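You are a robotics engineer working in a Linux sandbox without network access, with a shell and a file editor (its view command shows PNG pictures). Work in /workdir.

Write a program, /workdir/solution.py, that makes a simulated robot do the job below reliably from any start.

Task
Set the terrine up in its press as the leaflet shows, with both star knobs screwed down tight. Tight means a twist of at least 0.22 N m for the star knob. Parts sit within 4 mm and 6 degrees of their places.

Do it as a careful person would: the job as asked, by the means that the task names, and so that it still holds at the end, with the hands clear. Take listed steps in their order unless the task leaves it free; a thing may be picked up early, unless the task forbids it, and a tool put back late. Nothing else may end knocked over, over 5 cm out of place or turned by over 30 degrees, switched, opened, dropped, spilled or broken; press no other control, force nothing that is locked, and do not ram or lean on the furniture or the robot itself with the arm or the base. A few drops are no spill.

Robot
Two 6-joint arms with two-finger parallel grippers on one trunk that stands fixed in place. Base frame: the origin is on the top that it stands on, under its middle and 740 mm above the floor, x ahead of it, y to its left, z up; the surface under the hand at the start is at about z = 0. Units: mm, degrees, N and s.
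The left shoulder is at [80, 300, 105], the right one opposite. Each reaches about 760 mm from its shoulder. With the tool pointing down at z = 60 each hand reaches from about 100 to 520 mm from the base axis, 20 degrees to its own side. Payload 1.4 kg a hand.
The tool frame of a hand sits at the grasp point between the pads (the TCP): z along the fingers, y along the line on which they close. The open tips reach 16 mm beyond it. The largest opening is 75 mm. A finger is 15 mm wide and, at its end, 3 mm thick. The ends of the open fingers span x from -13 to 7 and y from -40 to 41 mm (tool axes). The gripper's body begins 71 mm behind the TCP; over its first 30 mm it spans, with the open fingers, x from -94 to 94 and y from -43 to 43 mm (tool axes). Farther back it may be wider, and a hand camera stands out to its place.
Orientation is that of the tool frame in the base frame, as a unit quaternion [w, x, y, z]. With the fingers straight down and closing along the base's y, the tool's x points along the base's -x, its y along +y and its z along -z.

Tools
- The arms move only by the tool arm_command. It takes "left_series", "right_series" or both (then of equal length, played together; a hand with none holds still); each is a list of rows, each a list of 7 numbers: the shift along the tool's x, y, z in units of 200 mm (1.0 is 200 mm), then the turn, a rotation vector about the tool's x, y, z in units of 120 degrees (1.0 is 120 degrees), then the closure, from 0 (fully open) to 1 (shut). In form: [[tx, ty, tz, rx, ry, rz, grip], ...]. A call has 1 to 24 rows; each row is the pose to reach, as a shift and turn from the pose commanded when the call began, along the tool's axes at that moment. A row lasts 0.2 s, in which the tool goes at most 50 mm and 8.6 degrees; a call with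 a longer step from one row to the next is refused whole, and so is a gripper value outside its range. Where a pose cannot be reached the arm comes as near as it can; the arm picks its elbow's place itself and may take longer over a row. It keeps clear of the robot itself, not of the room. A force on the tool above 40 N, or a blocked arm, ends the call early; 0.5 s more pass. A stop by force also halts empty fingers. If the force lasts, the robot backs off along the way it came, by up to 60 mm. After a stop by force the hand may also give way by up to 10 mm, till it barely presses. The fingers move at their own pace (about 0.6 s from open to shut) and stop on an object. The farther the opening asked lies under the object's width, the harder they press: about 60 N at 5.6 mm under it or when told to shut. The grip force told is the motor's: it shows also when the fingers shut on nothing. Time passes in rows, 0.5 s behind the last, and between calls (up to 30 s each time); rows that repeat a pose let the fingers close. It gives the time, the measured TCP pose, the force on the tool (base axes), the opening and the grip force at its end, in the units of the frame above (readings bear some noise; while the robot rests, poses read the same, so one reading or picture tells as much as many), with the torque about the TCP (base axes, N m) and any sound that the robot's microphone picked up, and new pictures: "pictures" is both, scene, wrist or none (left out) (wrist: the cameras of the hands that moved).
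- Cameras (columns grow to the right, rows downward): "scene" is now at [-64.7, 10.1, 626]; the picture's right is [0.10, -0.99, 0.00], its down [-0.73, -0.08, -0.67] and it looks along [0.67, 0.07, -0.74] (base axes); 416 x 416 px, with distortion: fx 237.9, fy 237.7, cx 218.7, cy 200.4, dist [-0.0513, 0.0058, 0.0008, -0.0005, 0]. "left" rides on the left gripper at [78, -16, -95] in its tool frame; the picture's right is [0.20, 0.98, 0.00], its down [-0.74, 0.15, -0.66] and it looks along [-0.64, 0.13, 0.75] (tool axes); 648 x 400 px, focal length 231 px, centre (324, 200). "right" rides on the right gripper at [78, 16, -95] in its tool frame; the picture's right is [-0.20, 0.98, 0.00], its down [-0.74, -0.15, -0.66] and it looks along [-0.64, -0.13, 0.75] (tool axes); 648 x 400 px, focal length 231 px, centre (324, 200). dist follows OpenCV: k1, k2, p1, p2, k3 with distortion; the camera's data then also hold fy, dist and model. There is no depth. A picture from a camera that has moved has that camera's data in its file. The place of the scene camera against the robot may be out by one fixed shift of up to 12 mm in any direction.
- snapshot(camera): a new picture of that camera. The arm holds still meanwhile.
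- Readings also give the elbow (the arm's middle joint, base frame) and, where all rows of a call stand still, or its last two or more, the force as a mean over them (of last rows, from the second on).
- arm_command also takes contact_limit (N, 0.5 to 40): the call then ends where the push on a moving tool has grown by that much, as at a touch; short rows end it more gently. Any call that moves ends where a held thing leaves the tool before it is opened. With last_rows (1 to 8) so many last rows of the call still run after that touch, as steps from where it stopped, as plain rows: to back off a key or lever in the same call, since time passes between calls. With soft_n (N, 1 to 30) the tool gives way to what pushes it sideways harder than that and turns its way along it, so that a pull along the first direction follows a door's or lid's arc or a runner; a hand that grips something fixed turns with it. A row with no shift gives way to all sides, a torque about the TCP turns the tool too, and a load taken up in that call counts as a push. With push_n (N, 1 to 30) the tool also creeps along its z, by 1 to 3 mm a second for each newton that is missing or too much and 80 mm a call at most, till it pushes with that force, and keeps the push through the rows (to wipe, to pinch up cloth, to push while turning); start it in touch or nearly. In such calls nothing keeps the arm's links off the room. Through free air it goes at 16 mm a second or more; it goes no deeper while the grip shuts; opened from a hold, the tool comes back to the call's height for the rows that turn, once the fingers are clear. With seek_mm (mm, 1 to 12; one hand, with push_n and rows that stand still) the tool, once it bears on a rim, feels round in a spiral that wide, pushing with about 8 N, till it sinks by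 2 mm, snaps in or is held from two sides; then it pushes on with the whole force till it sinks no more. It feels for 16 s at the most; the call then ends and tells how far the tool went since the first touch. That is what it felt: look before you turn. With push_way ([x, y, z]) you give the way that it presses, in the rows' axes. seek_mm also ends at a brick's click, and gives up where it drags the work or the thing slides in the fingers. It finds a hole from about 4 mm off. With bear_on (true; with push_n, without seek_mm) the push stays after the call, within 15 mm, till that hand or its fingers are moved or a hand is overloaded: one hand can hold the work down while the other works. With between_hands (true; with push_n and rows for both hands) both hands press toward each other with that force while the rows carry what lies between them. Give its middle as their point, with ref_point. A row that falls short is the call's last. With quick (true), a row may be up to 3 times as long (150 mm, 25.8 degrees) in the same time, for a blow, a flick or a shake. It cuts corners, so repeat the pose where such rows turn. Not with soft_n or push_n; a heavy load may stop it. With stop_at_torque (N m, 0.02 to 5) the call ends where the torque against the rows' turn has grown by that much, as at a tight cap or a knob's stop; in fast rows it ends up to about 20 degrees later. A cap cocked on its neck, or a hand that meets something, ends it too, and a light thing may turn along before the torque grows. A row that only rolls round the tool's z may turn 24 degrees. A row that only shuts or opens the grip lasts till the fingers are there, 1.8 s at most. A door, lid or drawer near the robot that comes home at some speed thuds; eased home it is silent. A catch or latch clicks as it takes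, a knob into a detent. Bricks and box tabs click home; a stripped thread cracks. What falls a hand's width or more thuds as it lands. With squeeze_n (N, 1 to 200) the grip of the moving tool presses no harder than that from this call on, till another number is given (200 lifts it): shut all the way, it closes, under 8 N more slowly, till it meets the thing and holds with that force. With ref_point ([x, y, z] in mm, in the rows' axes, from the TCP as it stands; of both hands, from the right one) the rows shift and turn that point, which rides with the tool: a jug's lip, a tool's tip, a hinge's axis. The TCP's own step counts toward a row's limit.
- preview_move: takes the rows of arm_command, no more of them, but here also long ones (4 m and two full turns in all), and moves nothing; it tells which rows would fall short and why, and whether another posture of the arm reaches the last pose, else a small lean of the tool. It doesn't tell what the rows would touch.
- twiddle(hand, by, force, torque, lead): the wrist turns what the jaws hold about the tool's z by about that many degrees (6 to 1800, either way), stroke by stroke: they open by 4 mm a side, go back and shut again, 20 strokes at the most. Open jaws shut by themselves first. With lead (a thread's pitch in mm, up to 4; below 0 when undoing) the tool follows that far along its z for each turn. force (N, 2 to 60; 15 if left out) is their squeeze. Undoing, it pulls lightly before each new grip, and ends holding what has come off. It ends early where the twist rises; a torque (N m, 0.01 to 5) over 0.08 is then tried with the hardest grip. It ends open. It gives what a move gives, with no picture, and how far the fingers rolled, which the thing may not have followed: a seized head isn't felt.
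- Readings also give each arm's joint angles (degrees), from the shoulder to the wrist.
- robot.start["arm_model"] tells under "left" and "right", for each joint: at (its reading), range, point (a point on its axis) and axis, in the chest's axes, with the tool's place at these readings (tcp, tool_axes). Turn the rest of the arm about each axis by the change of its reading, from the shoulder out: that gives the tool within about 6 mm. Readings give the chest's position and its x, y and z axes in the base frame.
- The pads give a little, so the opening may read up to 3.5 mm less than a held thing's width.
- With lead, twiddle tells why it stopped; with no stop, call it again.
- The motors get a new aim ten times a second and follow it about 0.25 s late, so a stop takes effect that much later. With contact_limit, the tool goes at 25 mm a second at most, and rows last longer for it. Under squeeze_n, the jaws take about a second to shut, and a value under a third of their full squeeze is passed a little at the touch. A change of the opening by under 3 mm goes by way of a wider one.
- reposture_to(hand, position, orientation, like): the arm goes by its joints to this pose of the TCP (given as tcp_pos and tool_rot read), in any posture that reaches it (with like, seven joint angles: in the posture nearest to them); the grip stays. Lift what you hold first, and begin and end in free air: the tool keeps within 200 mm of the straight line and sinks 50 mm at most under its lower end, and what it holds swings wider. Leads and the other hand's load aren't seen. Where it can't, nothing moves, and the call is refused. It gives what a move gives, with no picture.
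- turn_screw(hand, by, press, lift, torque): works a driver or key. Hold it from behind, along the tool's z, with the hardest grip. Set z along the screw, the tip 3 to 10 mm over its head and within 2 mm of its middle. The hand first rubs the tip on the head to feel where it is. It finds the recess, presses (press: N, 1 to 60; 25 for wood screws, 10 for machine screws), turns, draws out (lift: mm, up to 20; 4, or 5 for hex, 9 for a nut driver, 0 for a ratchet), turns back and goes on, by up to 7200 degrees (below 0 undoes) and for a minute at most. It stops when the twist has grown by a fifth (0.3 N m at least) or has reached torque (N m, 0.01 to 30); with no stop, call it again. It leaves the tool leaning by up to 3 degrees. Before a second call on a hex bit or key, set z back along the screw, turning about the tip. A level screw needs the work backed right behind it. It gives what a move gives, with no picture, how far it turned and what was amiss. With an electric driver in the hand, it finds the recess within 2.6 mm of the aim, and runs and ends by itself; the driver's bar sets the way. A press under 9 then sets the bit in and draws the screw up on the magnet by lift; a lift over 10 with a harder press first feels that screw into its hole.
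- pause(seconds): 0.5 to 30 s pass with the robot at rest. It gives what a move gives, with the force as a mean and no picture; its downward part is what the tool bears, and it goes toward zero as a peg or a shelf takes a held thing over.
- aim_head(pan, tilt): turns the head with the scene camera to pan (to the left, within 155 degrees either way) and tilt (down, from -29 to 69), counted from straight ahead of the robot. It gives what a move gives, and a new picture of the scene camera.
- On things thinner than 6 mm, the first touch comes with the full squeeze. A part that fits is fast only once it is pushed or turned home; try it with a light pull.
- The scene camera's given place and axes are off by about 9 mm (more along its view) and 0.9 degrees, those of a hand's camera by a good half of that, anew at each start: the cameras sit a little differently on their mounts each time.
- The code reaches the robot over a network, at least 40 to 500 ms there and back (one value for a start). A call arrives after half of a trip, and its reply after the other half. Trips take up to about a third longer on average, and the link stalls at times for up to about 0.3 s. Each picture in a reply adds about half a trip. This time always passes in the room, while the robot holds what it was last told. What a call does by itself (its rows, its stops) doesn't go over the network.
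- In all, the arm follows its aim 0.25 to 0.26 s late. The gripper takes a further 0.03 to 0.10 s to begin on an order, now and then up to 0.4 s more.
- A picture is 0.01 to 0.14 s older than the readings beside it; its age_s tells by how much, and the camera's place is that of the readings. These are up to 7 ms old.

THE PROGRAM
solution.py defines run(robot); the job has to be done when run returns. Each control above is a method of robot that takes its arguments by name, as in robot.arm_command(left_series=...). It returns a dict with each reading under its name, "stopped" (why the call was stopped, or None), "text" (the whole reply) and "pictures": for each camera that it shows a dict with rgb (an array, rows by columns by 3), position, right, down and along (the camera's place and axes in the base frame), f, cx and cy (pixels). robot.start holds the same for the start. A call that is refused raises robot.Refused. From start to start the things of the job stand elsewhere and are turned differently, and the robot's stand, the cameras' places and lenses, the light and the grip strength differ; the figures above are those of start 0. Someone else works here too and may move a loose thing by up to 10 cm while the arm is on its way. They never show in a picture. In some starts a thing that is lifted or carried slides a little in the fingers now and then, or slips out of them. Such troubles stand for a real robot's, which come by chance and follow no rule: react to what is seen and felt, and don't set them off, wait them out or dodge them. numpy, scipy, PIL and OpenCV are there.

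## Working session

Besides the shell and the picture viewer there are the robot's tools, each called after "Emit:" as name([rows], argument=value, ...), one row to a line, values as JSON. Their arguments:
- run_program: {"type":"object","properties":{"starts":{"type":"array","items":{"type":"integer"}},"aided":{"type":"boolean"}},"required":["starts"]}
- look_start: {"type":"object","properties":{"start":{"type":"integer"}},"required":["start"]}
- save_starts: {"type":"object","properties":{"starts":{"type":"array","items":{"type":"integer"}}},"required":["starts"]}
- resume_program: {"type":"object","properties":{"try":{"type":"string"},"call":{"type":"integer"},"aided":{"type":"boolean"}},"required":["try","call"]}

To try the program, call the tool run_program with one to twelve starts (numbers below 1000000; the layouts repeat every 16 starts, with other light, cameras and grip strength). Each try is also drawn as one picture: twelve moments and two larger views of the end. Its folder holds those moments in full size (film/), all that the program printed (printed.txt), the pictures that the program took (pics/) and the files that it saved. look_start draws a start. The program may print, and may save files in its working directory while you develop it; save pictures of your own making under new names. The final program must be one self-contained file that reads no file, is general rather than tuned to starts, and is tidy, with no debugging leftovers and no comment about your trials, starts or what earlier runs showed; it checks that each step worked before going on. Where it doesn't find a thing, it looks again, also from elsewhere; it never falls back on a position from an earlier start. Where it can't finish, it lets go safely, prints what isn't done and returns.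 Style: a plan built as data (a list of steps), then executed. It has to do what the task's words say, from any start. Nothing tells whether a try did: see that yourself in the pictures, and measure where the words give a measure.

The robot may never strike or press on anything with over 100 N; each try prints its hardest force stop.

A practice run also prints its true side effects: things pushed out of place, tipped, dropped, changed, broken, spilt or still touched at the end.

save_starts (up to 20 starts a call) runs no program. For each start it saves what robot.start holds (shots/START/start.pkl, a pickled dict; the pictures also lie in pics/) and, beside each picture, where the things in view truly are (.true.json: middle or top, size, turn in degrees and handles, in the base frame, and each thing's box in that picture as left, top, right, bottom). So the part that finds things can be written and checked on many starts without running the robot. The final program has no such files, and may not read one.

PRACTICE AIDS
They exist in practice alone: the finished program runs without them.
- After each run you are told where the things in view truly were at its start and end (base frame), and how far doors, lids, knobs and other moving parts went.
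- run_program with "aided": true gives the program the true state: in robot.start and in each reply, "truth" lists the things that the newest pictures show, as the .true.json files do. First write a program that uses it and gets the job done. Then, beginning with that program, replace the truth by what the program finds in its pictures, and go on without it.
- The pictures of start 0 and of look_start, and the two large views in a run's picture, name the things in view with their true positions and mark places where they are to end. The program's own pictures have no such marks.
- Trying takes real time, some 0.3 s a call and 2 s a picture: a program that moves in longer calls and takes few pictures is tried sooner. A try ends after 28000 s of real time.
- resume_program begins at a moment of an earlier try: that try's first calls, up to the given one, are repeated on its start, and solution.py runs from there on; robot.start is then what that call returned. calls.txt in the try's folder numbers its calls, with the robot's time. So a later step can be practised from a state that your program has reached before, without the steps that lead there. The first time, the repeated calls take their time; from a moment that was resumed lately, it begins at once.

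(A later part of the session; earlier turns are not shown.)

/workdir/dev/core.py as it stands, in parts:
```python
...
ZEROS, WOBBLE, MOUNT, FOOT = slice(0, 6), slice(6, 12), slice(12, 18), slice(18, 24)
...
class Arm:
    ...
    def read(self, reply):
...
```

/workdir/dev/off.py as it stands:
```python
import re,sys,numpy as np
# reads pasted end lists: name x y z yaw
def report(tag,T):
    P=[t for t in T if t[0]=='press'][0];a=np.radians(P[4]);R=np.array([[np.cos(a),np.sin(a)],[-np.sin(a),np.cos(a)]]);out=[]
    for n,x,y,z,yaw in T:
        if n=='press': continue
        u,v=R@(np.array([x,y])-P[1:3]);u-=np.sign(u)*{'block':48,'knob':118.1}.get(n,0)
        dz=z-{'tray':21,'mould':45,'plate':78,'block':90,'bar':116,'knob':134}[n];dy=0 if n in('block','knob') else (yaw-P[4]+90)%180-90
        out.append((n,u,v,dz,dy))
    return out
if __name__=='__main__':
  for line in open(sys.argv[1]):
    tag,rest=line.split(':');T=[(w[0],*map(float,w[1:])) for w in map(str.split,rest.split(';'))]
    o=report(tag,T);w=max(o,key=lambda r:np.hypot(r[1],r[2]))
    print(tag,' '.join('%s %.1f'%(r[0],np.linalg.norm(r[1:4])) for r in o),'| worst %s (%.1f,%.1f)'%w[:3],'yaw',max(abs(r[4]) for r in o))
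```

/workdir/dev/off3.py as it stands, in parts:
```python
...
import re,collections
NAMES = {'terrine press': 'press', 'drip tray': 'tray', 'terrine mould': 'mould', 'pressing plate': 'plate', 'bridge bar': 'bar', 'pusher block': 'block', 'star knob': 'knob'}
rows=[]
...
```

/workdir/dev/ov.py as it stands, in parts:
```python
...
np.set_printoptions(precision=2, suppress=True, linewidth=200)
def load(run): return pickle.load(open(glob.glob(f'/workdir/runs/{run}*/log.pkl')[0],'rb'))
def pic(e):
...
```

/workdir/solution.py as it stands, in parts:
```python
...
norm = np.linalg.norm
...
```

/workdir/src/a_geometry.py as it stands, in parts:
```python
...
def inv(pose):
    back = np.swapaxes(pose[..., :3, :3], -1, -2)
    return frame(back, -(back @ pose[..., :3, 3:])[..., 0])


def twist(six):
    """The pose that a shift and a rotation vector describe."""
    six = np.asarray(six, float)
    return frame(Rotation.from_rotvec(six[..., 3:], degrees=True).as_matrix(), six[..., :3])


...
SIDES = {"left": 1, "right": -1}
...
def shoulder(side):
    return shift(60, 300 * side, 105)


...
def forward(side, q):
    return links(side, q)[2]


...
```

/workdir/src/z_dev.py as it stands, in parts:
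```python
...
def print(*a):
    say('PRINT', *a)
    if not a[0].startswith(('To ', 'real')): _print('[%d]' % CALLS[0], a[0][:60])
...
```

```bash
cd /workdir; for r in 016 018 020 021 023 024 025; do d=$(ls -d runs/${r}_* | head -1); echo $r $(grep -c -i "stress" $d/solution.py) $(grep -m1 -o "'tilt'.*\|\"tilt\".*" $d/say.txt | head -c 10) $(grep -c " err " $d/say.txt); done; cat > dev/off5.py <<'EOF'
from ov import *
rows=pickle.load(open('/workdir/dev/off3.pkl','rb'))
rms=lambda a:np.sqrt(np.mean(np.square(a),0)).round(2)
for grp in (('018','020','021'),('023',),('024',),('025',)):
  print(grp)
  for k in ('tray','mould','plate','block'):
    R=[r for r in rows if r[1]==k and r[0][:3] in grp and r[4] is not None]
    if R: print('  ',k,len(R),'true',rms([r[3] for r in R]),'final',rms([r[4] for r in R]),np.sort(norm([r[4] for r in R],axis=1))[::-1][:8].round(1))
EOF
./py dev/off5.py; sed -n '/SEAT plate True/,/SEAT block True/p' runs/024_start57/say.txt | cut -c1-200 | tail -50
```

```text
016 0 0
018 0 278
020 0 202
021 0 329
023 7 428
024 7 345
025 4 223
('018', '020', '021')
   tray 36 true [1.1  0.84] final [1.25 0.99] [4.5 4.1 2.2 2.2 2.2 2.  1.4 1.4]
   mould 33 true [1.11 0.68] final [1.23 0.79] [2.8 2.2 2.2 2.2 2.2 2.  2.  2. ]
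   plate 31 true [1.5  0.86] final [1.27 0.92] [3.2 2.8 2.2 2.2 2.2 2.2 2.2 2.2]
   block 62 true [1.53 1.19] final [1.5 1.3] [4.7 3.9 3.8 3.8 3.2 3.1 3.1 3.1]
('023',)
   tray 9 true [0.96 0.73] final [0.97 0.53] [1.4 1.4 1.  1.  1.  1.  1.  1. ]
   mould 9 true [1.38 0.93] final [1.03 1.02] [2.8 1.4 1.4 1.4 1.4 1.  1.  1. ]
   plate 9 true [0.98 0.96] final [1.05 0.88] [3.6 1.4 1.  1.  0.  0.  0.  0. ]
   block 15 true [1.03 1.49] final [1.43 1.57] [3.3 3.1 2.6 2.6 2.6 2.5 2.5 2.3]
('024',)
   tray 12 true [1.11 1.01] final [1.62 1.25] [4.2 3.  2.2 2.2 2.2 1.4 1.4 1. ]
   mould 12 true [1.37 1.24] final [2.33 1.65] [6.3 3.6 3.2 3.2 3.2 2.2 2.  1.4]
   plate 11 true [1.2  1.54] final [1.25 2.37] [4.5 4.1 3.6 3.2 2.2 2.2 2.  1.4]
   block 20 true [1.1  2.22] final [1.26 2.68] [4.9 4.5 4.4 3.9 3.9 3.6 3.3 2.9]
('025',)
   tray 12 true [0.9  0.73] final [0.94 0.73] [1.4 1.4 1.4 1.4 1.4 1.  1.  1. ]
   mould 12 true [1.31 0.73] final [1.13 0.68] [2.2 2.2 1.4 1.4 1.4 1.4 1.  1. ]
   plate 12 true [1.56 0.86] final [1.33 0.64] [3.2 2.2 1.4 1.4 1.  1.  1.  1. ]
   block 24 true [1.41 1.07] final [1.29 0.99] [2.5 2.4 2.2 2.2 2.2 2.2 2.1 1.9]
[276]       mv insert.settle.glide [ 0.1 -0.8 12.3  0.  -0.   0.1] F [1.1, -1.0, 0.1] w 23.6
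[277]       mv insert.sinks.glide [ 0.9  3.1  5.6  1.4  0.  -0.3] F [0.1, 0.3, 2.2] w 23.6
[279]       mv insert.sinks.wiggle [ 0.5  3.3  6.5  1.2  0.2 -0.3] F [1.1, 7.3, 0.9] w 23.6
[280]       mv place.insert.glide [ 0.8  3.6 17.5  1.3  0.  -0.3] F [0.5, 4.1, -0.3] w 23.6
[280]    ASIDE [ 0.3 -0.3  0.   0.   0.   0. ]
[280] PRINT To place the block: the block does not go in.
[282]       mv free_hands.withdraw.glide [ 1.2  4.4 48.3  1.3 -0.1 -0.3] F [-0.4, -0.2, 0.2] w 23.6
[283]    obs right block* OK s0.82 l74 [-0.1 -0.   0.   0.   0.2  0. ] wide s0.79 wide s0.57 at [316.2 166.  138.1] err [ 7.2 -0.   5.1] yaw -7.4 tilt 8
[287]    obs right block* OK s0.94 l71 [-0.5  0.   0.4  0.  -0.2  0. ] at [241.9 -60.9  34.6] err [0.9 4.1 4.6] yaw 5.2 tilt 10
[288]       mv put_loads_down.set_down.glide [0.2 1.  6.7 0.3 0.3 0. ] F [0.7, -0.7, 1.9] w 23.5
[289]       mv put_loads_down.set_down.glide [ 0.5  1.8  5.4  0.4  0.5 -0.4] F [3.0, -3.2, 7.9] w 23.5
[290]       mv set_down.release.relax [-0.2  1.8  6.8  0.5  0.7 -0.5] F [1.4, -0.9, 1.7] w 23.5
[293]    obs right block OK s0.69 l110 [-8.3 -1.1 -0.  -0.1  0.1 -0.4] wide s0.73 at [244.5 -61.2  20. ] err [ 0.5  2.8 -0. ] yaw 4.5 tilt 0
[298]    obs head press OK s0.62 l988 [-0.1 -0.  -0.3  0.5 -0.5 -0.1] alone s0.76 [ 0.  0.  0. -0.  0. -0.] at [315.1 121.5  66.8] err [ 2.1  4.5 -0.2] yaw 0.5 tilt 0
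[298]    obs head press OK s0.61 l977 [-0.1 -0.1 -0.4  0.5 -0.5 -0. ] alone s0.72 [-0.  -0.1 -0.   0.  -0.  -0. ] at [315.1 121.5  66.8] err [ 2.1  4.5 -0.2] yaw 0.4 tilt 0
[298]    obs head press OK s0.63 l1142 [-0.4 -0.  -0.2  0.5 -0.4 -0.1] alone s0.80 [-0.  -0.1  0.   0.   0.  -0. ] at [315.1 121.6  66.8] err [ 2.1  4.6 -0.2] yaw 0.4 tilt 0
[298] ADOPT block 1.27 (array([248.3, -60.9,   0. ]), 180, 0) 1.69[248 -61   0] 1.67[248 -61   0] 1.63[248 -61   0] 1.61[368 -37  12] 1.61[248 -61   0]
[298]    obs head block OK s0.96 l38 [ 0.1 -0.2 -0.   0.   0.  -0. ] at [248.3 -60.7  20. ] err [ 4.3  3.3 -0. ] yaw 5.0 tilt 0
[298]    obs head block OK s0.95 l43 [-0.   0.2  0.  -0.   0.  -0. ] at [248.3 -60.9  20. ] err [ 4.3  3.1 -0. ] yaw 5.0 tilt 0
[298]    obs head block OK s0.96 l40 [ 0.1 -0.1 -0.   0.   0.   0. ] at [248.3 -60.8  20. ] err [ 4.3  3.2 -0. ] yaw 5.0 tilt 0
[298] ADOPT block 1.27 (array([368. , -37. ,  12.2]), -107, 90) 1.62[368 -37  12] 1.60[368 -37  12] 1.59[368 -36  12] 1.30[368 -37  12] 1.30[368 -36  12]
[298]    obs head block OK s0.95 l38 [ 0.1 -0.1 -0.  -0.1  0.   0. ] at [362.2 -56.1  12.2] err [ 5.2  3.9 -0.8] yaw 2.3 tilt 90
[298]    obs head block OK s0.96 l43 [-0.  -0.   0.  -0.1 -0.2 -0. ] at [362.3 -56.1  12.3] err [ 5.3  3.9 -0.7] yaw 0.7 tilt 90
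[298]    obs head block OK s0.93 l41 [-0.2 -0.1 -0.2  0.1  0.1  0. ] at [362.2 -55.9  12.5] err [ 5.2  4.1 -0.5] yaw 3.3 tilt 90
[298] ADOPT bar 1.27 (array([129. , 101.6,   0. ]), -66, 0) 1.68[129 102   0] 1.67[129 102   0] 1.65[129 102   0] 1.62[129 102   0] 1.61[129 102   0]
[298]    obs head bar OK s0.97 l267 [-0.1 -0.   0.   0.   0.  -0. ] at [129.  101.7   6. ] err [2.  3.7 0. ] yaw 0.5 tilt 0
[298]    obs head bar OK s0.96 l257 [ 0.  0.  0. -0. -0.  0.] at [129.  101.7   6. ] err [2.  3.7 0. ] yaw 0.5 tilt 0
[298]    obs head bar OK s0.96 l329 [-0.1  0.   0.   0.   0.  -0. ] at [129.  101.8   6. ] err [2.  3.8 0. ] yaw 0.5 tilt 0
[298] CHOOSE block 15.25 ('left', (0, 0, 14, 0), array([ -17.3,   -2.3, -164.2])) 0.5s
[298] CHOOSE block 43.26 ('right', (5, 0, 14, 0), array([  73.2,    0. , -164.4])) 0.1s
[302]    obs left block OK s0.93 l137 [-0.2 -0.6 -0.2 -0.1  0.  -0. ] at [248.3 -60.7  20. ] err [ 4.3  3.3 -0. ] yaw 5.0 tilt 0
[304]    obs left block OK s0.95 l158 [-0.2 -0.2 -0.  -0.   0.  -0. ] at [248.3 -60.7  20. ] err [ 4.3  3.3 -0. ] yaw 4.9 tilt 0
[309]    obs left block* OK s0.82 l85 [-1.3  0.2  1.8  0.   0.5  0. ] wide s0.81 wide s0.82 wide s0.82 at [248.8 -58.   44.2] err [5.8 4.  1.2] yaw 5.0 tilt 1
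[311]    obs left press OK s0.45 l2989 [-0.1 -1.2 -2.2 -0.4 -0.2  0.3] wide s0.42 alone s0.65 [-0.2  1.1  1.4  0.2  0.  -0.1] at [315.1 121.5  66.8] err [ 2.1  4.5 -0.2] yaw 0.4 tilt 0
[311]    obs left plate OK s0.73 l616 [-0.7 -0.8 -1.   0.3 -0.5  0.1] wide s0.75 at [312.7 120.8  77.6] err [ 2.7  3.8 -0.4] yaw 0.2 tilt 0
[311]    obs left block* OK s0.95 l85 [ 0.   0.  -0.1 -0.  -0.1 -0. ] at [311.8 170.5 113.4] err [ 2.8  3.5 -0.6] yaw 5.4 tilt 0
[312]       mv insert.settle.glide [-0.4 -0.7 13.5 -0.4  0.1 -0.1] F [2.3, -1.7, 1.0] w 23.6
[313]    obs left press OK s0.46 l2997 [ 0.7 -0.9 -0.  -0.6 -0.1  0.2] wide s0.46 alone s0.66 [ 0.   1.4  1.   0.   0.1 -0.1] at [315.1 121.5  66.8] err [ 2.1  4.5 -0.2] yaw 0.4 tilt 0
[313]    obs left plate OK s0.71 l592 [-0.4 -0.5 -0.4  0.2 -0.2  0. ] wide s0.73 at [312.5 120.9  77.3] err [ 2.5  3.9 -0.7] yaw 0.2 tilt 0
[313]    obs left block* OK s0.90 l85 [ 0.1 -0.1 -0.  -0.2 -0.1  0. ] at [310.1 170.1 103.1] err [ 3.1  4.1 -0.9] yaw 5.2 tilt 0
[314]       mv insert.settle.glide [-0.9 -0.6 10.2 -0.2  0.   0.1] F [3.3, -2.6, 0.6] w 23.6
[315]       mv insert.settle.glide [-0.4 -0.6 10.4 -0.2  0.1 -0. ] F [-1.7, 1.2, -2.0] w 23.6
[316]       mv insert.settle.glide [-0.1  0.1 11.3 -0.  -0.  -0. ] F [0.3, 0.1, -1.9] w 23.6
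[317]       mv insert.sinks.glide [-0.1 -0.4  0.1  0.2  0.2  0.4] F [0.5, -0.6, 1.4] w 23.6
[318]       mv insert.sinks.glide [-1.1 -0.3 -1.6 -0.4  0.2  0.1] F [0.6, -0.6, 5.2] w 23.6
[319]       mv place.release.relax [-1.3  0.1 -1.2 -0.2  0.2  0.1] F [-0.6, -0.7, 0.8] w 23.6
[322]    obs left press OK s0.44 l2678 [-1.1  0.9 -0.5  0.3  0.1  0.3] wide s0.44 alone s0.67 [-0.2  0.1  0.3 -0.1 -0.   0. ] at [315.  121.5  66.8] err [ 2.   4.5 -0.2] yaw 0.4 tilt 0
[322]    obs left plate OK s0.71 l534 [-0.2 -0.3 -0.2  0.  -0.1  0. ] wide s0.72 at [312.4 121.   77.2] err [ 2.4  4.  -0.8] yaw 0.2 tilt 0
[322]    obs left block OK s0.85 l99 [ 0.1  0.6 -0.2 -0.6  0.2 -0. ] wide s0.85 at [310.6 169.3  88.6] err [ 3.6  4.3 -1.4] yaw 5.1 tilt 0
[322]    SEAT block True [-48.1  -2.3  68.7] yaw -104.3 tilt 0.7
```

```bash
cd /workdir; cat > dev/off6.py <<'EOF'
from ov import *
rows=pickle.load(open('/workdir/dev/off3.pkl','rb'))
for r in rows:
    if r[0][:3] in ('018','020','021') and r[4] is not None and r[1]!='knob' and max(norm(r[4]),norm(r[3]))>3: print(r[0],r[1],'bel',r[2].round(1),'true',r[3].round(1),'final',r[4].round(1), open('/workdir/runs/'+r[0]+'/printed.txt').read().strip().split('\n')[-2][:60])
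EOF
./py dev/off6.py
```

```text
018_start48 block bel [-1.6 -1.1] true [-3.  -0.8] final [-3.  -0.8] [744] The terrine is in its press and both knobs are tight.
018_start48 block bel [-1.7 -1.6] true [-2.9 -2.4] final [-2.9 -2.4] [744] The terrine is in its press and both knobs are tight.
018_start50 block bel [0.3 0.4] true [-0.3  1.8] final [-1.4  2.7] [437] The terrine is in its press and both knobs are tight.
018_start55 tray bel [-0.5  0.9] true [-1.  1.] final [-4.  1.] [738] Not done: place the plate, place the block, place the 
018_start57 block bel [0.2 0.7] true [-0.   0.7] final [3.1 3.6] [485] The terrine is in its press and both knobs are tight.
018_start57 block bel [ 0.  -0.7] true [ 1.  -0.7] final [3.1 2.2] [485] The terrine is in its press and both knobs are tight.
018_start59 plate bel [ 2.3 -0. ] true [ 3. -1.] final [ 3. -1.] [435] The terrine is in its press and both knobs are tight.
018_start59 block bel [1.6 0.6] true [ 3. -1.] final [ 2. -1.] [435] The terrine is in its press and both knobs are tight.
018_start59 block bel [ 1.9 -0.1] true [ 3. -1.] final [ 3. -1.] [435] The terrine is in its press and both knobs are tight.
020_start60 block bel [-1.7  0. ] true [-3.   0.2] final [-2.   0.3] [404] The terrine is in its press and both knobs are tight.
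020_start66 block bel [-0.5 -0.6] true [-2.9  0.9] final [-2.9  0.9] [403] The terrine is in its press and both knobs are tight.
021_start76 plate bel [-0.7  2.2] true [-3.   0.9] final [-2.   0.9] [396] The terrine is in its press and both knobs are tight.
021_start76 block bel [-1.4  1.4] true [-3.1  2.2] final [-2.1  2.3] [396] The terrine is in its press and both knobs are tight.
021_start78 block bel [-0.7  0.4] true [-3.1  1.3] final [-3.2  2.3] [478] The terrine is in its press and both knobs are tight.
021_start78 block bel [-0.3  1.2] true [-3.9 -1.7] final [-2.9 -0.6] [478] The terrine is in its press and both knobs are tight.
021_start83 tray bel [-1.1  0.3] true [1. 1.] final [ 3.9 -2.1]                            ^^^^^^^^^^^^^^
```

```bash
cd /workdir; sed -n '/CHOOSE bar/,/SEAT bar True/p' runs/018_start57/say.txt | cut -c1-170 | tail -32; cat > dev/off7.py <<'EOF'
from ov import *
from off import report
NAMES = {'terrine press': 'press', 'drip tray': 'tray', 'terrine mould': 'mould', 'pressing plate': 'plate', 'bridge bar': 'bar', 'pusher block': 'block', 'star knob': 'knob'}
import sys
for d in sys.argv[1:]:
    L=pickle.load(open('/workdir/runs/'+d+'/log.pkl','rb'));last=None;print(d)
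    for e in L:
        if e['kind']=='obs' and e.get('truth'):
            T=[(NAMES[t['name']],*t['centre'],t['yaw']) for t in e['truth'] if t['name'] in NAMES]
            if any(t[0]=='press' for t in T):
                s=str([t[1:] for t in T if t[0]=='press'][0])+' '.join('%s(%.1f,%.1f,%.0f)'%r[:4] for r in report('',T) if norm(r[1:4])<12)
                if s!=last: print('  ',e['n'],e['thing'],s)
                last=s
EOF
./py dev/off7.py 018_start57 021_start78 | cut -c1-220
```

```text
[248]    obs head press OK s0.74 l311 [ 0.1 -0.  -0.   0.   0.  -0. ] at [315.2 119.6  66.8] err [ 2.2  2.6 -0.2] yaw 0.2 tilt 0
[248]    obs head press OK s0.71 l311 [-0.  -0.1 -0.   0.  -0.  -0. ] at [315.1 119.6  66.8] err [ 2.1  2.6 -0.2] yaw 0.2 tilt 0
[248]    obs head press OK s0.78 l347 [-0.  -0.1  0.   0.   0.  -0. ] at [315.1 119.7  66.8] err [ 2.1  2.7 -0.2] yaw 0.2 tilt 0
[248] ADOPT bar 1.27 (array([227.7, 116.5,  -0. ]), -93, 0) 1.80[228 117   0] 1.80[228 117   0] 1.79[228 116   0] 1.08[332 120 114] 1.04[333 119 114]
[248]    obs head bar OK s0.96 l233 [-0. -0.  0.  0. -0.  0.] at [227.7 116.5   6. ] err [ 1.7  2.5 -0. ] yaw 1.0 tilt 0
[248]    obs head bar OK s0.96 l236 [ 0.1  0.1  0.   0.   0.  -0. ] at [227.7 116.4   6. ] err [ 1.7  2.4 -0. ] yaw 0.9 tilt 0
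[248]    obs head bar OK s0.96 l287 [-0.1  0.1  0.1 -0.   0.  -0. ] at [227.8 116.5   6. ] err [1.8 2.5 0. ] yaw 0.9 tilt 0
[248] ADOPT knob 1.27 (array([ 77. , -88.4,  -0. ]), 178, 0) 1.72[ 77 -88   0] 1.69[ 77 -88   0] 1.69[ 77 -89   0] 1.69[ 262 -139    0] 1.68[ 262 -139    0]
[248]    obs head knob OK s0.85 l82 [ 0.1  0.  -0.  -0.   0.  -0.4] at [ 76.9 -88.4  11.8] err [ 2.9  0.6 -0.2] yaw 2.0 tilt 0
[248]    obs head knob OK s0.85 l96 [-0.1  0.2 -0.  -0.  -0.  -0.1] at [ 77.  -88.6  11.8] err [ 3.   0.4 -0.2] yaw 1.9 tilt 0
[248]    obs head knob OK s0.89 l79 [-0.  -0.1 -0.   0.   0.   0.1] at [ 77.  -88.6  11.8] err [ 3.   0.4 -0.2] yaw 2.0 tilt 0
[248] ADOPT knob 1.27 (array([ 261.9, -138.5,   -0. ]), -160, 0) 1.69[ 262 -139    0] 1.68[ 262 -139    0] 1.67[ 262 -139    0] 1.53[ 262 -139    0] 1.51[ 262 -139    0]
[248]    obs head knob OK s0.85 l71 [ 0.1  0.1 -0.  -0.  -0.   0.6] at [ 261.8 -138.7   11.8] err [ 3.8  1.3 -0.2] yaw -1.7 tilt 0
[248]    obs head knob OK s0.86 l84 [-0.2  0.1 -0.  -0.  -0.   0.5] at [ 262.  -138.7   11.8] err [ 4.   1.3 -0.2] yaw -1.1 tilt 0
[248]    obs head knob OK s0.87 l70 [-0.  -0.  -0.   0.  -0.   0.1] at [ 262.  -138.7   11.8] err [ 4.   1.3 -0.2] yaw -1.0 tilt 0
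[248] CHOOSE bar 25.07 ('left', (0, 0, 1, 0), array([ 0., -6.,  0.])) 0.1s
[252]    obs left bar OK s0.87 l513 [ 0.2 -0.7 -0.2 -0.1 -0.  -0.4] at [227.9 116.5   6. ] err [ 1.9  2.5 -0. ] yaw 0.8 tilt 0
[254]    obs left bar OK s0.84 l564 [ 0.  -0.4 -0.3 -0.1 -0.  -0.1] wide s0.84 at [227.9 116.5   6. ] err [ 1.9  2.5 -0. ] yaw 0.8 tilt 0
[258]       mv take.withdraw.glide [ -1.4 -87.4 -85.4  -0.   -0.3  -5.2] F [-1.1, -0.4, -4.6] w 27.5
[259]    obs left bar* OK s0.79 l458 [-0.4  0.1 -0.7 -0.   0.  -0.3] wide s0.80 at [228.2 118.   29.6] err [ 3.2  3.  -0.4] yaw 0.8 tilt 0
[261]    obs left press OK s0.62 l192 [-0.3  0.6 -0.2  0.1  0.1  0. ] wide s0.63 at [315.1 119.6  66.8] err [ 2.1  2.6 -0.2] yaw 0.2 tilt 0
[261]    obs left bar* OK s0.80 l458 [ 0.1 -0.2  0.5 -0.   0.3  0.1] wide s0.80 at [314.8 119.3 153.3] err [1.8 4.3 0.3] yaw 0.3 tilt 0
[262]       mv insert.settle.glide [ 0.3  0.3 29.5  0.  -0.1 -0.3] F [1.9, -1.7, -1.7] w 27.5
[263]    obs left press OK s0.61 l195 [ 0.1  0.6  0.   0.1 -0.  -0. ] wide s0.61 at [315.1 119.7  66.8] err [ 2.1  2.7 -0.2] yaw 0.2 tilt 0
[263]    obs left bar* OK s0.80 l457 [ 0.1 -0.1  0.3 -0.   0.2  0.1] wide s0.78 at [315.  119.5 145.8] err [2.  4.5 0.8] yaw 0.1 tilt 0
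[264]       mv insert.sinks.glide [-0.2  0.  16.7 -0.2  0.3 -0. ] F [3.0, -1.4, -0.5] w 27.5
[265]       mv insert.sinks.glide [-0.  -1.1  2.  -0.2 -0.1  0.2] F [2.3, -1.0, -1.1] w 27.5
[266]       mv insert.sinks.glide [ 0.  -1.1  0.  -0.1  0.  -0.1] F [1.0, -0.8, 4.2] w 27.5
[267]       mv place.release.relax [-0.1 -1.2  0.4 -0.1 -0.   0. ] F [0.4, -1.4, 2.5] w 27.5
[270]    obs left press OK s0.70 l414 [-0.7  0.  -0.6 -0.1  0.   0.2] wide s0.71 at [315.1 119.7  66.8] err [ 2.1  2.7 -0.2] yaw 0.2 tilt 0
[270]    obs left bar OK s0.61 l528 [-0.6  0.6 -1.  -0.  -0.  -0. ] wide s0.64 at [314.3 120.  115.7] err [ 2.3  3.  -0.3] yaw 0.1 tilt 0
[270]    SEAT bar True [ -0.3  -0.8 109.7] yaw -0.1 tilt 0.1
018_start57
   7 press (313.0, 117.0, 67.0, -88.0)
   56 press (313.0, 117.0, 67.0, -88.0)tray(1.0,-0.0,0)
   84 press (313.0, 117.0, 67.0, -88.0)tray(1.0,-0.0,0) mould(0.0,1.0,0)
   125 press (313.0, 117.0, 67.0, -88.0)tray(1.0,-0.0,0) mould(0.0,1.0,0) plate(1.0,1.0,0)
   149 press (313.0, 117.0, 67.0, -88.0)tray(1.0,-0.0,0) mould(0.0,1.0,0) plate(1.0,1.0,0) block(-0.0,0.7,0)
   179 press (313.0, 117.0, 67.0, -88.0)tray(1.0,-0.0,0) mould(0.0,1.0,0) plate(1.0,1.0,0) block(-0.0,0.7,0) block(1.9,-2.7,10)
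   190 press (313.0, 117.0, 67.0, -88.0)tray(1.0,-0.0,0) mould(0.0,1.0,0) plate(1.0,-0.0,0) block(-0.0,-0.3,0) block(1.0,-0.7,0)
   220 press (313.0, 117.0, 67.0, -88.0)tray(2.0,-0.1,0) mould(1.0,1.0,0) plate(2.0,0.9,0) block(2.0,1.6,0) block(2.0,-0.7,0)
   234 press (313.0, 117.0, 67.0, -88.0)tray(2.0,0.9,0) mould(1.1,2.0,0) plate(3.1,1.9,0) block(3.1,3.6,0) block(3.1,2.2,0)
   270 press (313.0, 117.0, 67.0, -88.0)tray(1.0,1.0,0) mould(1.1,2.0,0) plate(2.1,1.9,0) bar(-0.0,-1.0,0) block(3.1,3.6,0) block(3.1,2.2,0)
   295 press (313.0, 117.0, 67.0, -88.0)tray(1.0,1.0,0) mould(1.1,2.0,0) plate(2.1,1.9,0) bar(-0.0,-1.0,0) block(3.1,3.6,0) block(3.1,2.2,0) knob(0.0,0.1,7)
   371 knob (313.0, 117.0, 67.0, -88.0)tray(1.0,1.0,0) mould(1.1,2.0,0) plate(2.1,1.9,0) bar(-0.0,-1.0,0) block(3.1,3.6,0) block(3.1,2.2,0) knob(0.0,0.1,0)
   399 press (313.0, 117.0, 67.0, -88.0)tray(1.0,1.0,0) mould(1.1,2.0,0) plate(2.1,1.9,0) bar(-0.0,-1.0,0) block(3.1,3.6,0) block(3.1,1.2,0) knob(0.0,0.1,0) knob(-0.0,-0.1,7)
021_start78
   7 press (313.0, 103.0, 67.0, -3.0)
   40 press (313.0, 103.0, 67.0, -3.0)tray(0.1,-1.0,0)
   63 press (313.0, 103.0, 67.0, -3.0)tray(0.1,-1.0,0) mould(-1.0,-0.1,0)
   94 press (313.0, 103.0, 67.0, -3.0)tray(0.1,-1.0,0) mould(-1.0,-0.1,0) plate(-2.0,-0.1,0)
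   131 press (313.0, 103.0, 67.0, -3.0)tray(0.1,-1.0,0) mould(-1.0,-0.1,0) plate(-2.0,0.9,0) block(-3.1,1.3,0)
   166 press (313.0, 103.0, 67.0, -3.0)tray(0.1,-1.0,0) mould(-2.0,-0.1,0) plate(-3.0,-0.2,0) block(-3.9,-1.7,0) block(-3.1,1.3,0)
   196 press (313.0, 103.0, 67.0, -3.0)tray(0.1,-1.0,0) mould(-1.0,-0.1,0) plate(-3.0,-0.2,0) block(-2.9,-1.6,0) block(-3.1,1.3,0)
   210 press (313.0, 103.0, 67.0, -3.0)tray(0.1,-1.0,0) mould(-1.0,-0.1,0) plate(-3.0,0.8,0) block(-2.9,-1.6,0) block(-3.1,1.3,0)
   224 press (313.0, 103.0, 67.0, -3.0)tray(0.1,-1.0,0) mould(-1.1,0.9,0) plate(-3.0,0.8,0) block(-2.9,-0.6,0) block(-3.2,2.3,0)
   236 press (313.0, 103.0, 67.0, -3.0)tray(0.1,-1.0,0) mould(-1.1,0.9,0) plate(-2.0,0.9,0) bar(1.0,0.1,0) block(-2.9,-0.6,0) block(-3.2,2.3,0)
   266 press (313.0, 103.0, 67.0, -3.0)tray(0.1,-1.0,0) mould(-1.1,0.9,0) plate(-2.0,0.9,0) bar(1.0,0.1,0) block(-2.9,-0.6,0) block(-3.2,2.3,0) knob(0.9,0.9,7)
   347 knob (313.0, 103.0, 67.0, -3.0)tray(0.1,-1.0,0) mould(-1.1,0.9,0) plate(-3.0,0.8,0) bar(1.1,-0.9,0) block(-2.9,-0.6,0) block(-3.2,2.3,0) knob(-0.1,0.8,0)
   369 press (313.0, 103.0, 67.0, -3.0)tray(0.1,-1.0,0) mould(-1.1,0.9,0) plate(-3.0,0.8,0) bar(1.1,-0.9,0) block(-2.9,-0.6,0) block(-3.2,2.3,0) knob(0.1,-0.8,7) knob(-0.1,0.8,0)
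   442 press (313.0, 103.0, 67.0, -3.0)tray(0.0,0.0,0) mould(-1.1,0.9,0) plate(-2.0,0.9,0) bar(1.0,0.1,0) block(-2.9,-0.6,0) block(-3.2,2.3,0) knob(0.1,0.2,0) knob(0.9,0.9,0)
```

```bash
cd /workdir; cat > dev/off8.py <<'EOF'
from ov import *
import re,collections
NAMES = {'terrine press': 'press', 'drip tray': 'tray', 'terrine mould': 'mould', 'pressing plate': 'plate', 'bridge bar': 'bar', 'pusher block': 'block', 'star knob': 'knob'}
rows=[]
def tool(e):
    s=SIDES[e['h']];er=e['err'];return shoulder(s)@twist(er[FOOT])@inv(shoulder(s))@forward(s,e['q']+er[ZEROS]+er[WOBBLE])
for d in sorted(glob.glob('/workdir/runs/018*/')+glob.glob('/workdir/runs/02[0135]*/')):
    if not os.path.exists(d+'log.pkl'): continue
    L=pickle.load(open(d+'log.pkl','rb'))
    O=[e for e in L if e['kind']=='obs' and e.get('truth')]
    def true(n,kind,p):
        for e in O:
            if e['n']<n: continue
            if e['n']>n+30: return
            P=[x for x in O if x['thing']=='press' and x['n']<=e['n']][-1]['place']
            T=[(NAMES[t['name']],*t['centre'],t['yaw']) for t in e['truth'] if t['name'] in NAMES]
            pr=[t for t in T if t[0]=='press']
            if not pr: continue
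            a=np.radians(pr[0][4]);sg=np.sign(P[0,0]*np.cos(a)+P[1,0]*np.sin(a));R=sg*np.array([[np.cos(a),np.sin(a)],[-np.sin(a),np.cos(a)]])
            for t in T:
                uv=R@(np.array(t[1:3])-pr[0][1:3])
                if t[0]==kind and norm(uv-p[:2])<8: return uv
    for e in L:
        if e['kind']=='move' and e['who'][-3:]==['place','release','relax'] and O:
            o=[x for x in O if x['thing']=='press' and x['n']<=e['n']][-1];P=o['place'];kind,pose=e['load']
            b=(inv(P)@tool(e)@pose)[:3,3];t=true(e['n'],kind,b)
            if t is None: continue
            cam=(inv(P)@o['camera'])[:3,3]-b
            nxt=next((x for x in O if x['thing']=='press' and x['n']>e['n']+5 and any(k==kind and norm(p[:2,3]-b[:2])<8 for k,p in x['riders'])),None)
            post=nxt and [p[:2,3] for k,p in nxt['riders'] if k==kind and norm(p[:2,3]-b[:2])<8][0]
            base={k:(p[:2,3],true(e['n'],k,p[:2,3])) for k,p in o['riders']}
            rows.append(dict(d=d.split('/')[-2],kind=kind,b=b,t=t,cam=cam,post=post,base=base,h=e['h']))
pickle.dump(rows,open('/workdir/dev/off8.pkl','wb'))
EOF
./py dev/off8.py; cat > dev/off9.py <<'EOF'
from ov import *
rows=pickle.load(open('/workdir/dev/off8.pkl','rb'))
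st=lambda a:'mean %s sd %s'%(np.mean(a,0).round(2),np.std(a,0).round(2))
for k in ('tray','mould','plate','block','bar'):
    R=[r for r in rows if r['kind']==k];sg=lambda r:np.array([np.sign(r['cam'][0])]*2)
    x=lambda r:np.array([48*np.sign(r['b'][0])*(k=='block'),0])
    print(k,len(R),'cam',st([np.r_[r['cam'][:2]*sg(r),r['cam'][2]] for r in R]))
    print('    believed at release',st([(r['b'][:2]-x(r))*sg(r) for r in R]),'| true',st([(r['t']-x(r))*sg(r) for r in R]))
    print('    true-believed      ',st([(r['t']-r['b'][:2])*sg(r) for r in R]),'| true-post',st([(r['t']-r['post'])*sg(r) for r in R if r['post'] is not None]))
    for bk in {'mould':['tray'],'plate':['mould'],'block':['plate']}.get(k,[]):
        Q=[r for r in R if bk in r['base'] and r['base'][bk][1] is not None]
        print('    base',bk,'believed',st([r['base'][bk][0]*sg(r) for r in Q]),'true',st([r['base'][bk][1]*sg(r) for r in Q]),'diff',st([(r['base'][bk][1]-r['base'][bk][0])*sg(r) for r in Q]))
        print('    rel to base true',st([(r['t']-x(r)-r['base'][bk][1])*sg(r) for r in Q]))
EOF
./py dev/off9.py
```

```text
Traceback (most recent call last):
  File "/workdir/dev/off8.py", line 29, in <module>
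    nxt=next((x for x in O if x['thing']=='press' and x['n']>e['n']+5 and any(k==kind and norm(p[:2,3]-b[:2])<8 for k,p in x['riders'])),None)
  File "/workdir/dev/off8.py", line 29, in <genexpr>
    nxt=next((x for x in O if x['thing']=='press' and x['n']>e['n']+5 and any(k==kind and norm(p[:2,3]-b[:2])<8 for k,p in x['riders'])),None)
                                                                                                                           ~^^^^^^^^^^
KeyError: 'riders'
Traceback (most recent call last):
  File "/workdir/dev/off9.py", line 2, in <module>
    rows=pickle.load(open('/workdir/dev/off8.pkl','rb'))
                     ~~~~^^^^^^^^^^^^^^^^^^^^^^^^^^^^^^
FileNotFoundError: [Errno 2] No such file or directory: '/workdir/dev/off8.pkl'
```

```bash
cd /workdir; sed -i "s/x\['riders'\]/x.get('riders',[])/; s/o\['riders'\]/o.get('riders',[])/" dev/off8.py; ./py dev/off8.py; ./py dev/off9.py 2>&1 | cut -c1-220
```

```text
tray 57 cam mean [ 94.07  28.36 120.53] sd [11.77 48.68 11.64]
    believed at release mean [0.55 0.06] sd [0.81 1.02] | true mean [-0.89  0.02] sd [0.53 0.8 ]
    true-believed       mean [-1.44 -0.04] sd [0.96 0.9 ] | true-post mean [-1.35 -0.05] sd [1.17 0.51]
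mould 54 cam mean [ 98.59   5.95 150.18] sd [23.09 14.69 14.29]
    believed at release mean [0.28 0.17] sd [0.73 1.03] | true mean [-0.37  0.12] sd [1.14 0.73]
    true-believed       mean [-0.65 -0.05] sd [1.17 1.12] | true-post mean [-0.62 -0.17] sd [1.26 0.61]
    base tray believed mean [0.11 0.19] sd [1.05 0.77] true mean [-0.5   0.08] sd [0.79 0.65] diff mean [-0.61 -0.11] sd [1.54 0.47]
    rel to base true mean [ 0.14 -0.01] sd [1.08 1.02]
plate 56 cam mean [ 72.16  14.3  112.73] sd [48.02 73.39 13.57]
    believed at release mean [0.26 0.12] sd [1.26 1.29] | true mean [-0.06  0.19] sd [1.45 1.3 ]
    true-believed       mean [-0.32  0.07] sd [0.87 0.83] | true-post mean [ 0.55 -0.02] sd [0.97 0.56]
    base mould believed mean [ 0.12 -0.29] sd [1.11 0.8 ] true mean [ 0.39 -0.06] sd [1.16 0.86] diff mean [0.26 0.23] sd [1.17 0.62]
    rel to base true mean [-0.05 -0.2 ] sd [1.03 0.74]
block 101 cam mean [ 68.66 -12.29 108.27] sd [24.94 79.4  29.18]
    believed at release mean [-0.12  0.07] sd [0.9 0.9] | true mean [ 0.7  -0.09] sd [1.25 1.21]
    true-believed       mean [ 0.82 -0.16] sd [1.06 1.05] | true-post mean [0.49 0.09] sd [0.64 0.85]
    base plate believed mean [ 0.11 -0.03] sd [1.27 1.02] true mean [ 0.41 -0.05] sd [1.25 0.89] diff mean [ 0.29 -0.02] sd [0.74 0.85]
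    rel to base true mean [0.23 0.08] sd [0.67 1.03]
bar 46 cam mean [ 91.9   -2.43 129.75] sd [25.4  16.88 21.47]
    believed at release mean [-0.1  -0.11] sd [1.13 0.53] | true mean [-0.    0.08] sd [0.7  0.39]
    true-believed       mean [0.1  0.19] sd [1.44 0.62] | true-post mean [ 0.42 -0.1 ] sd [1.61 0.49]
```

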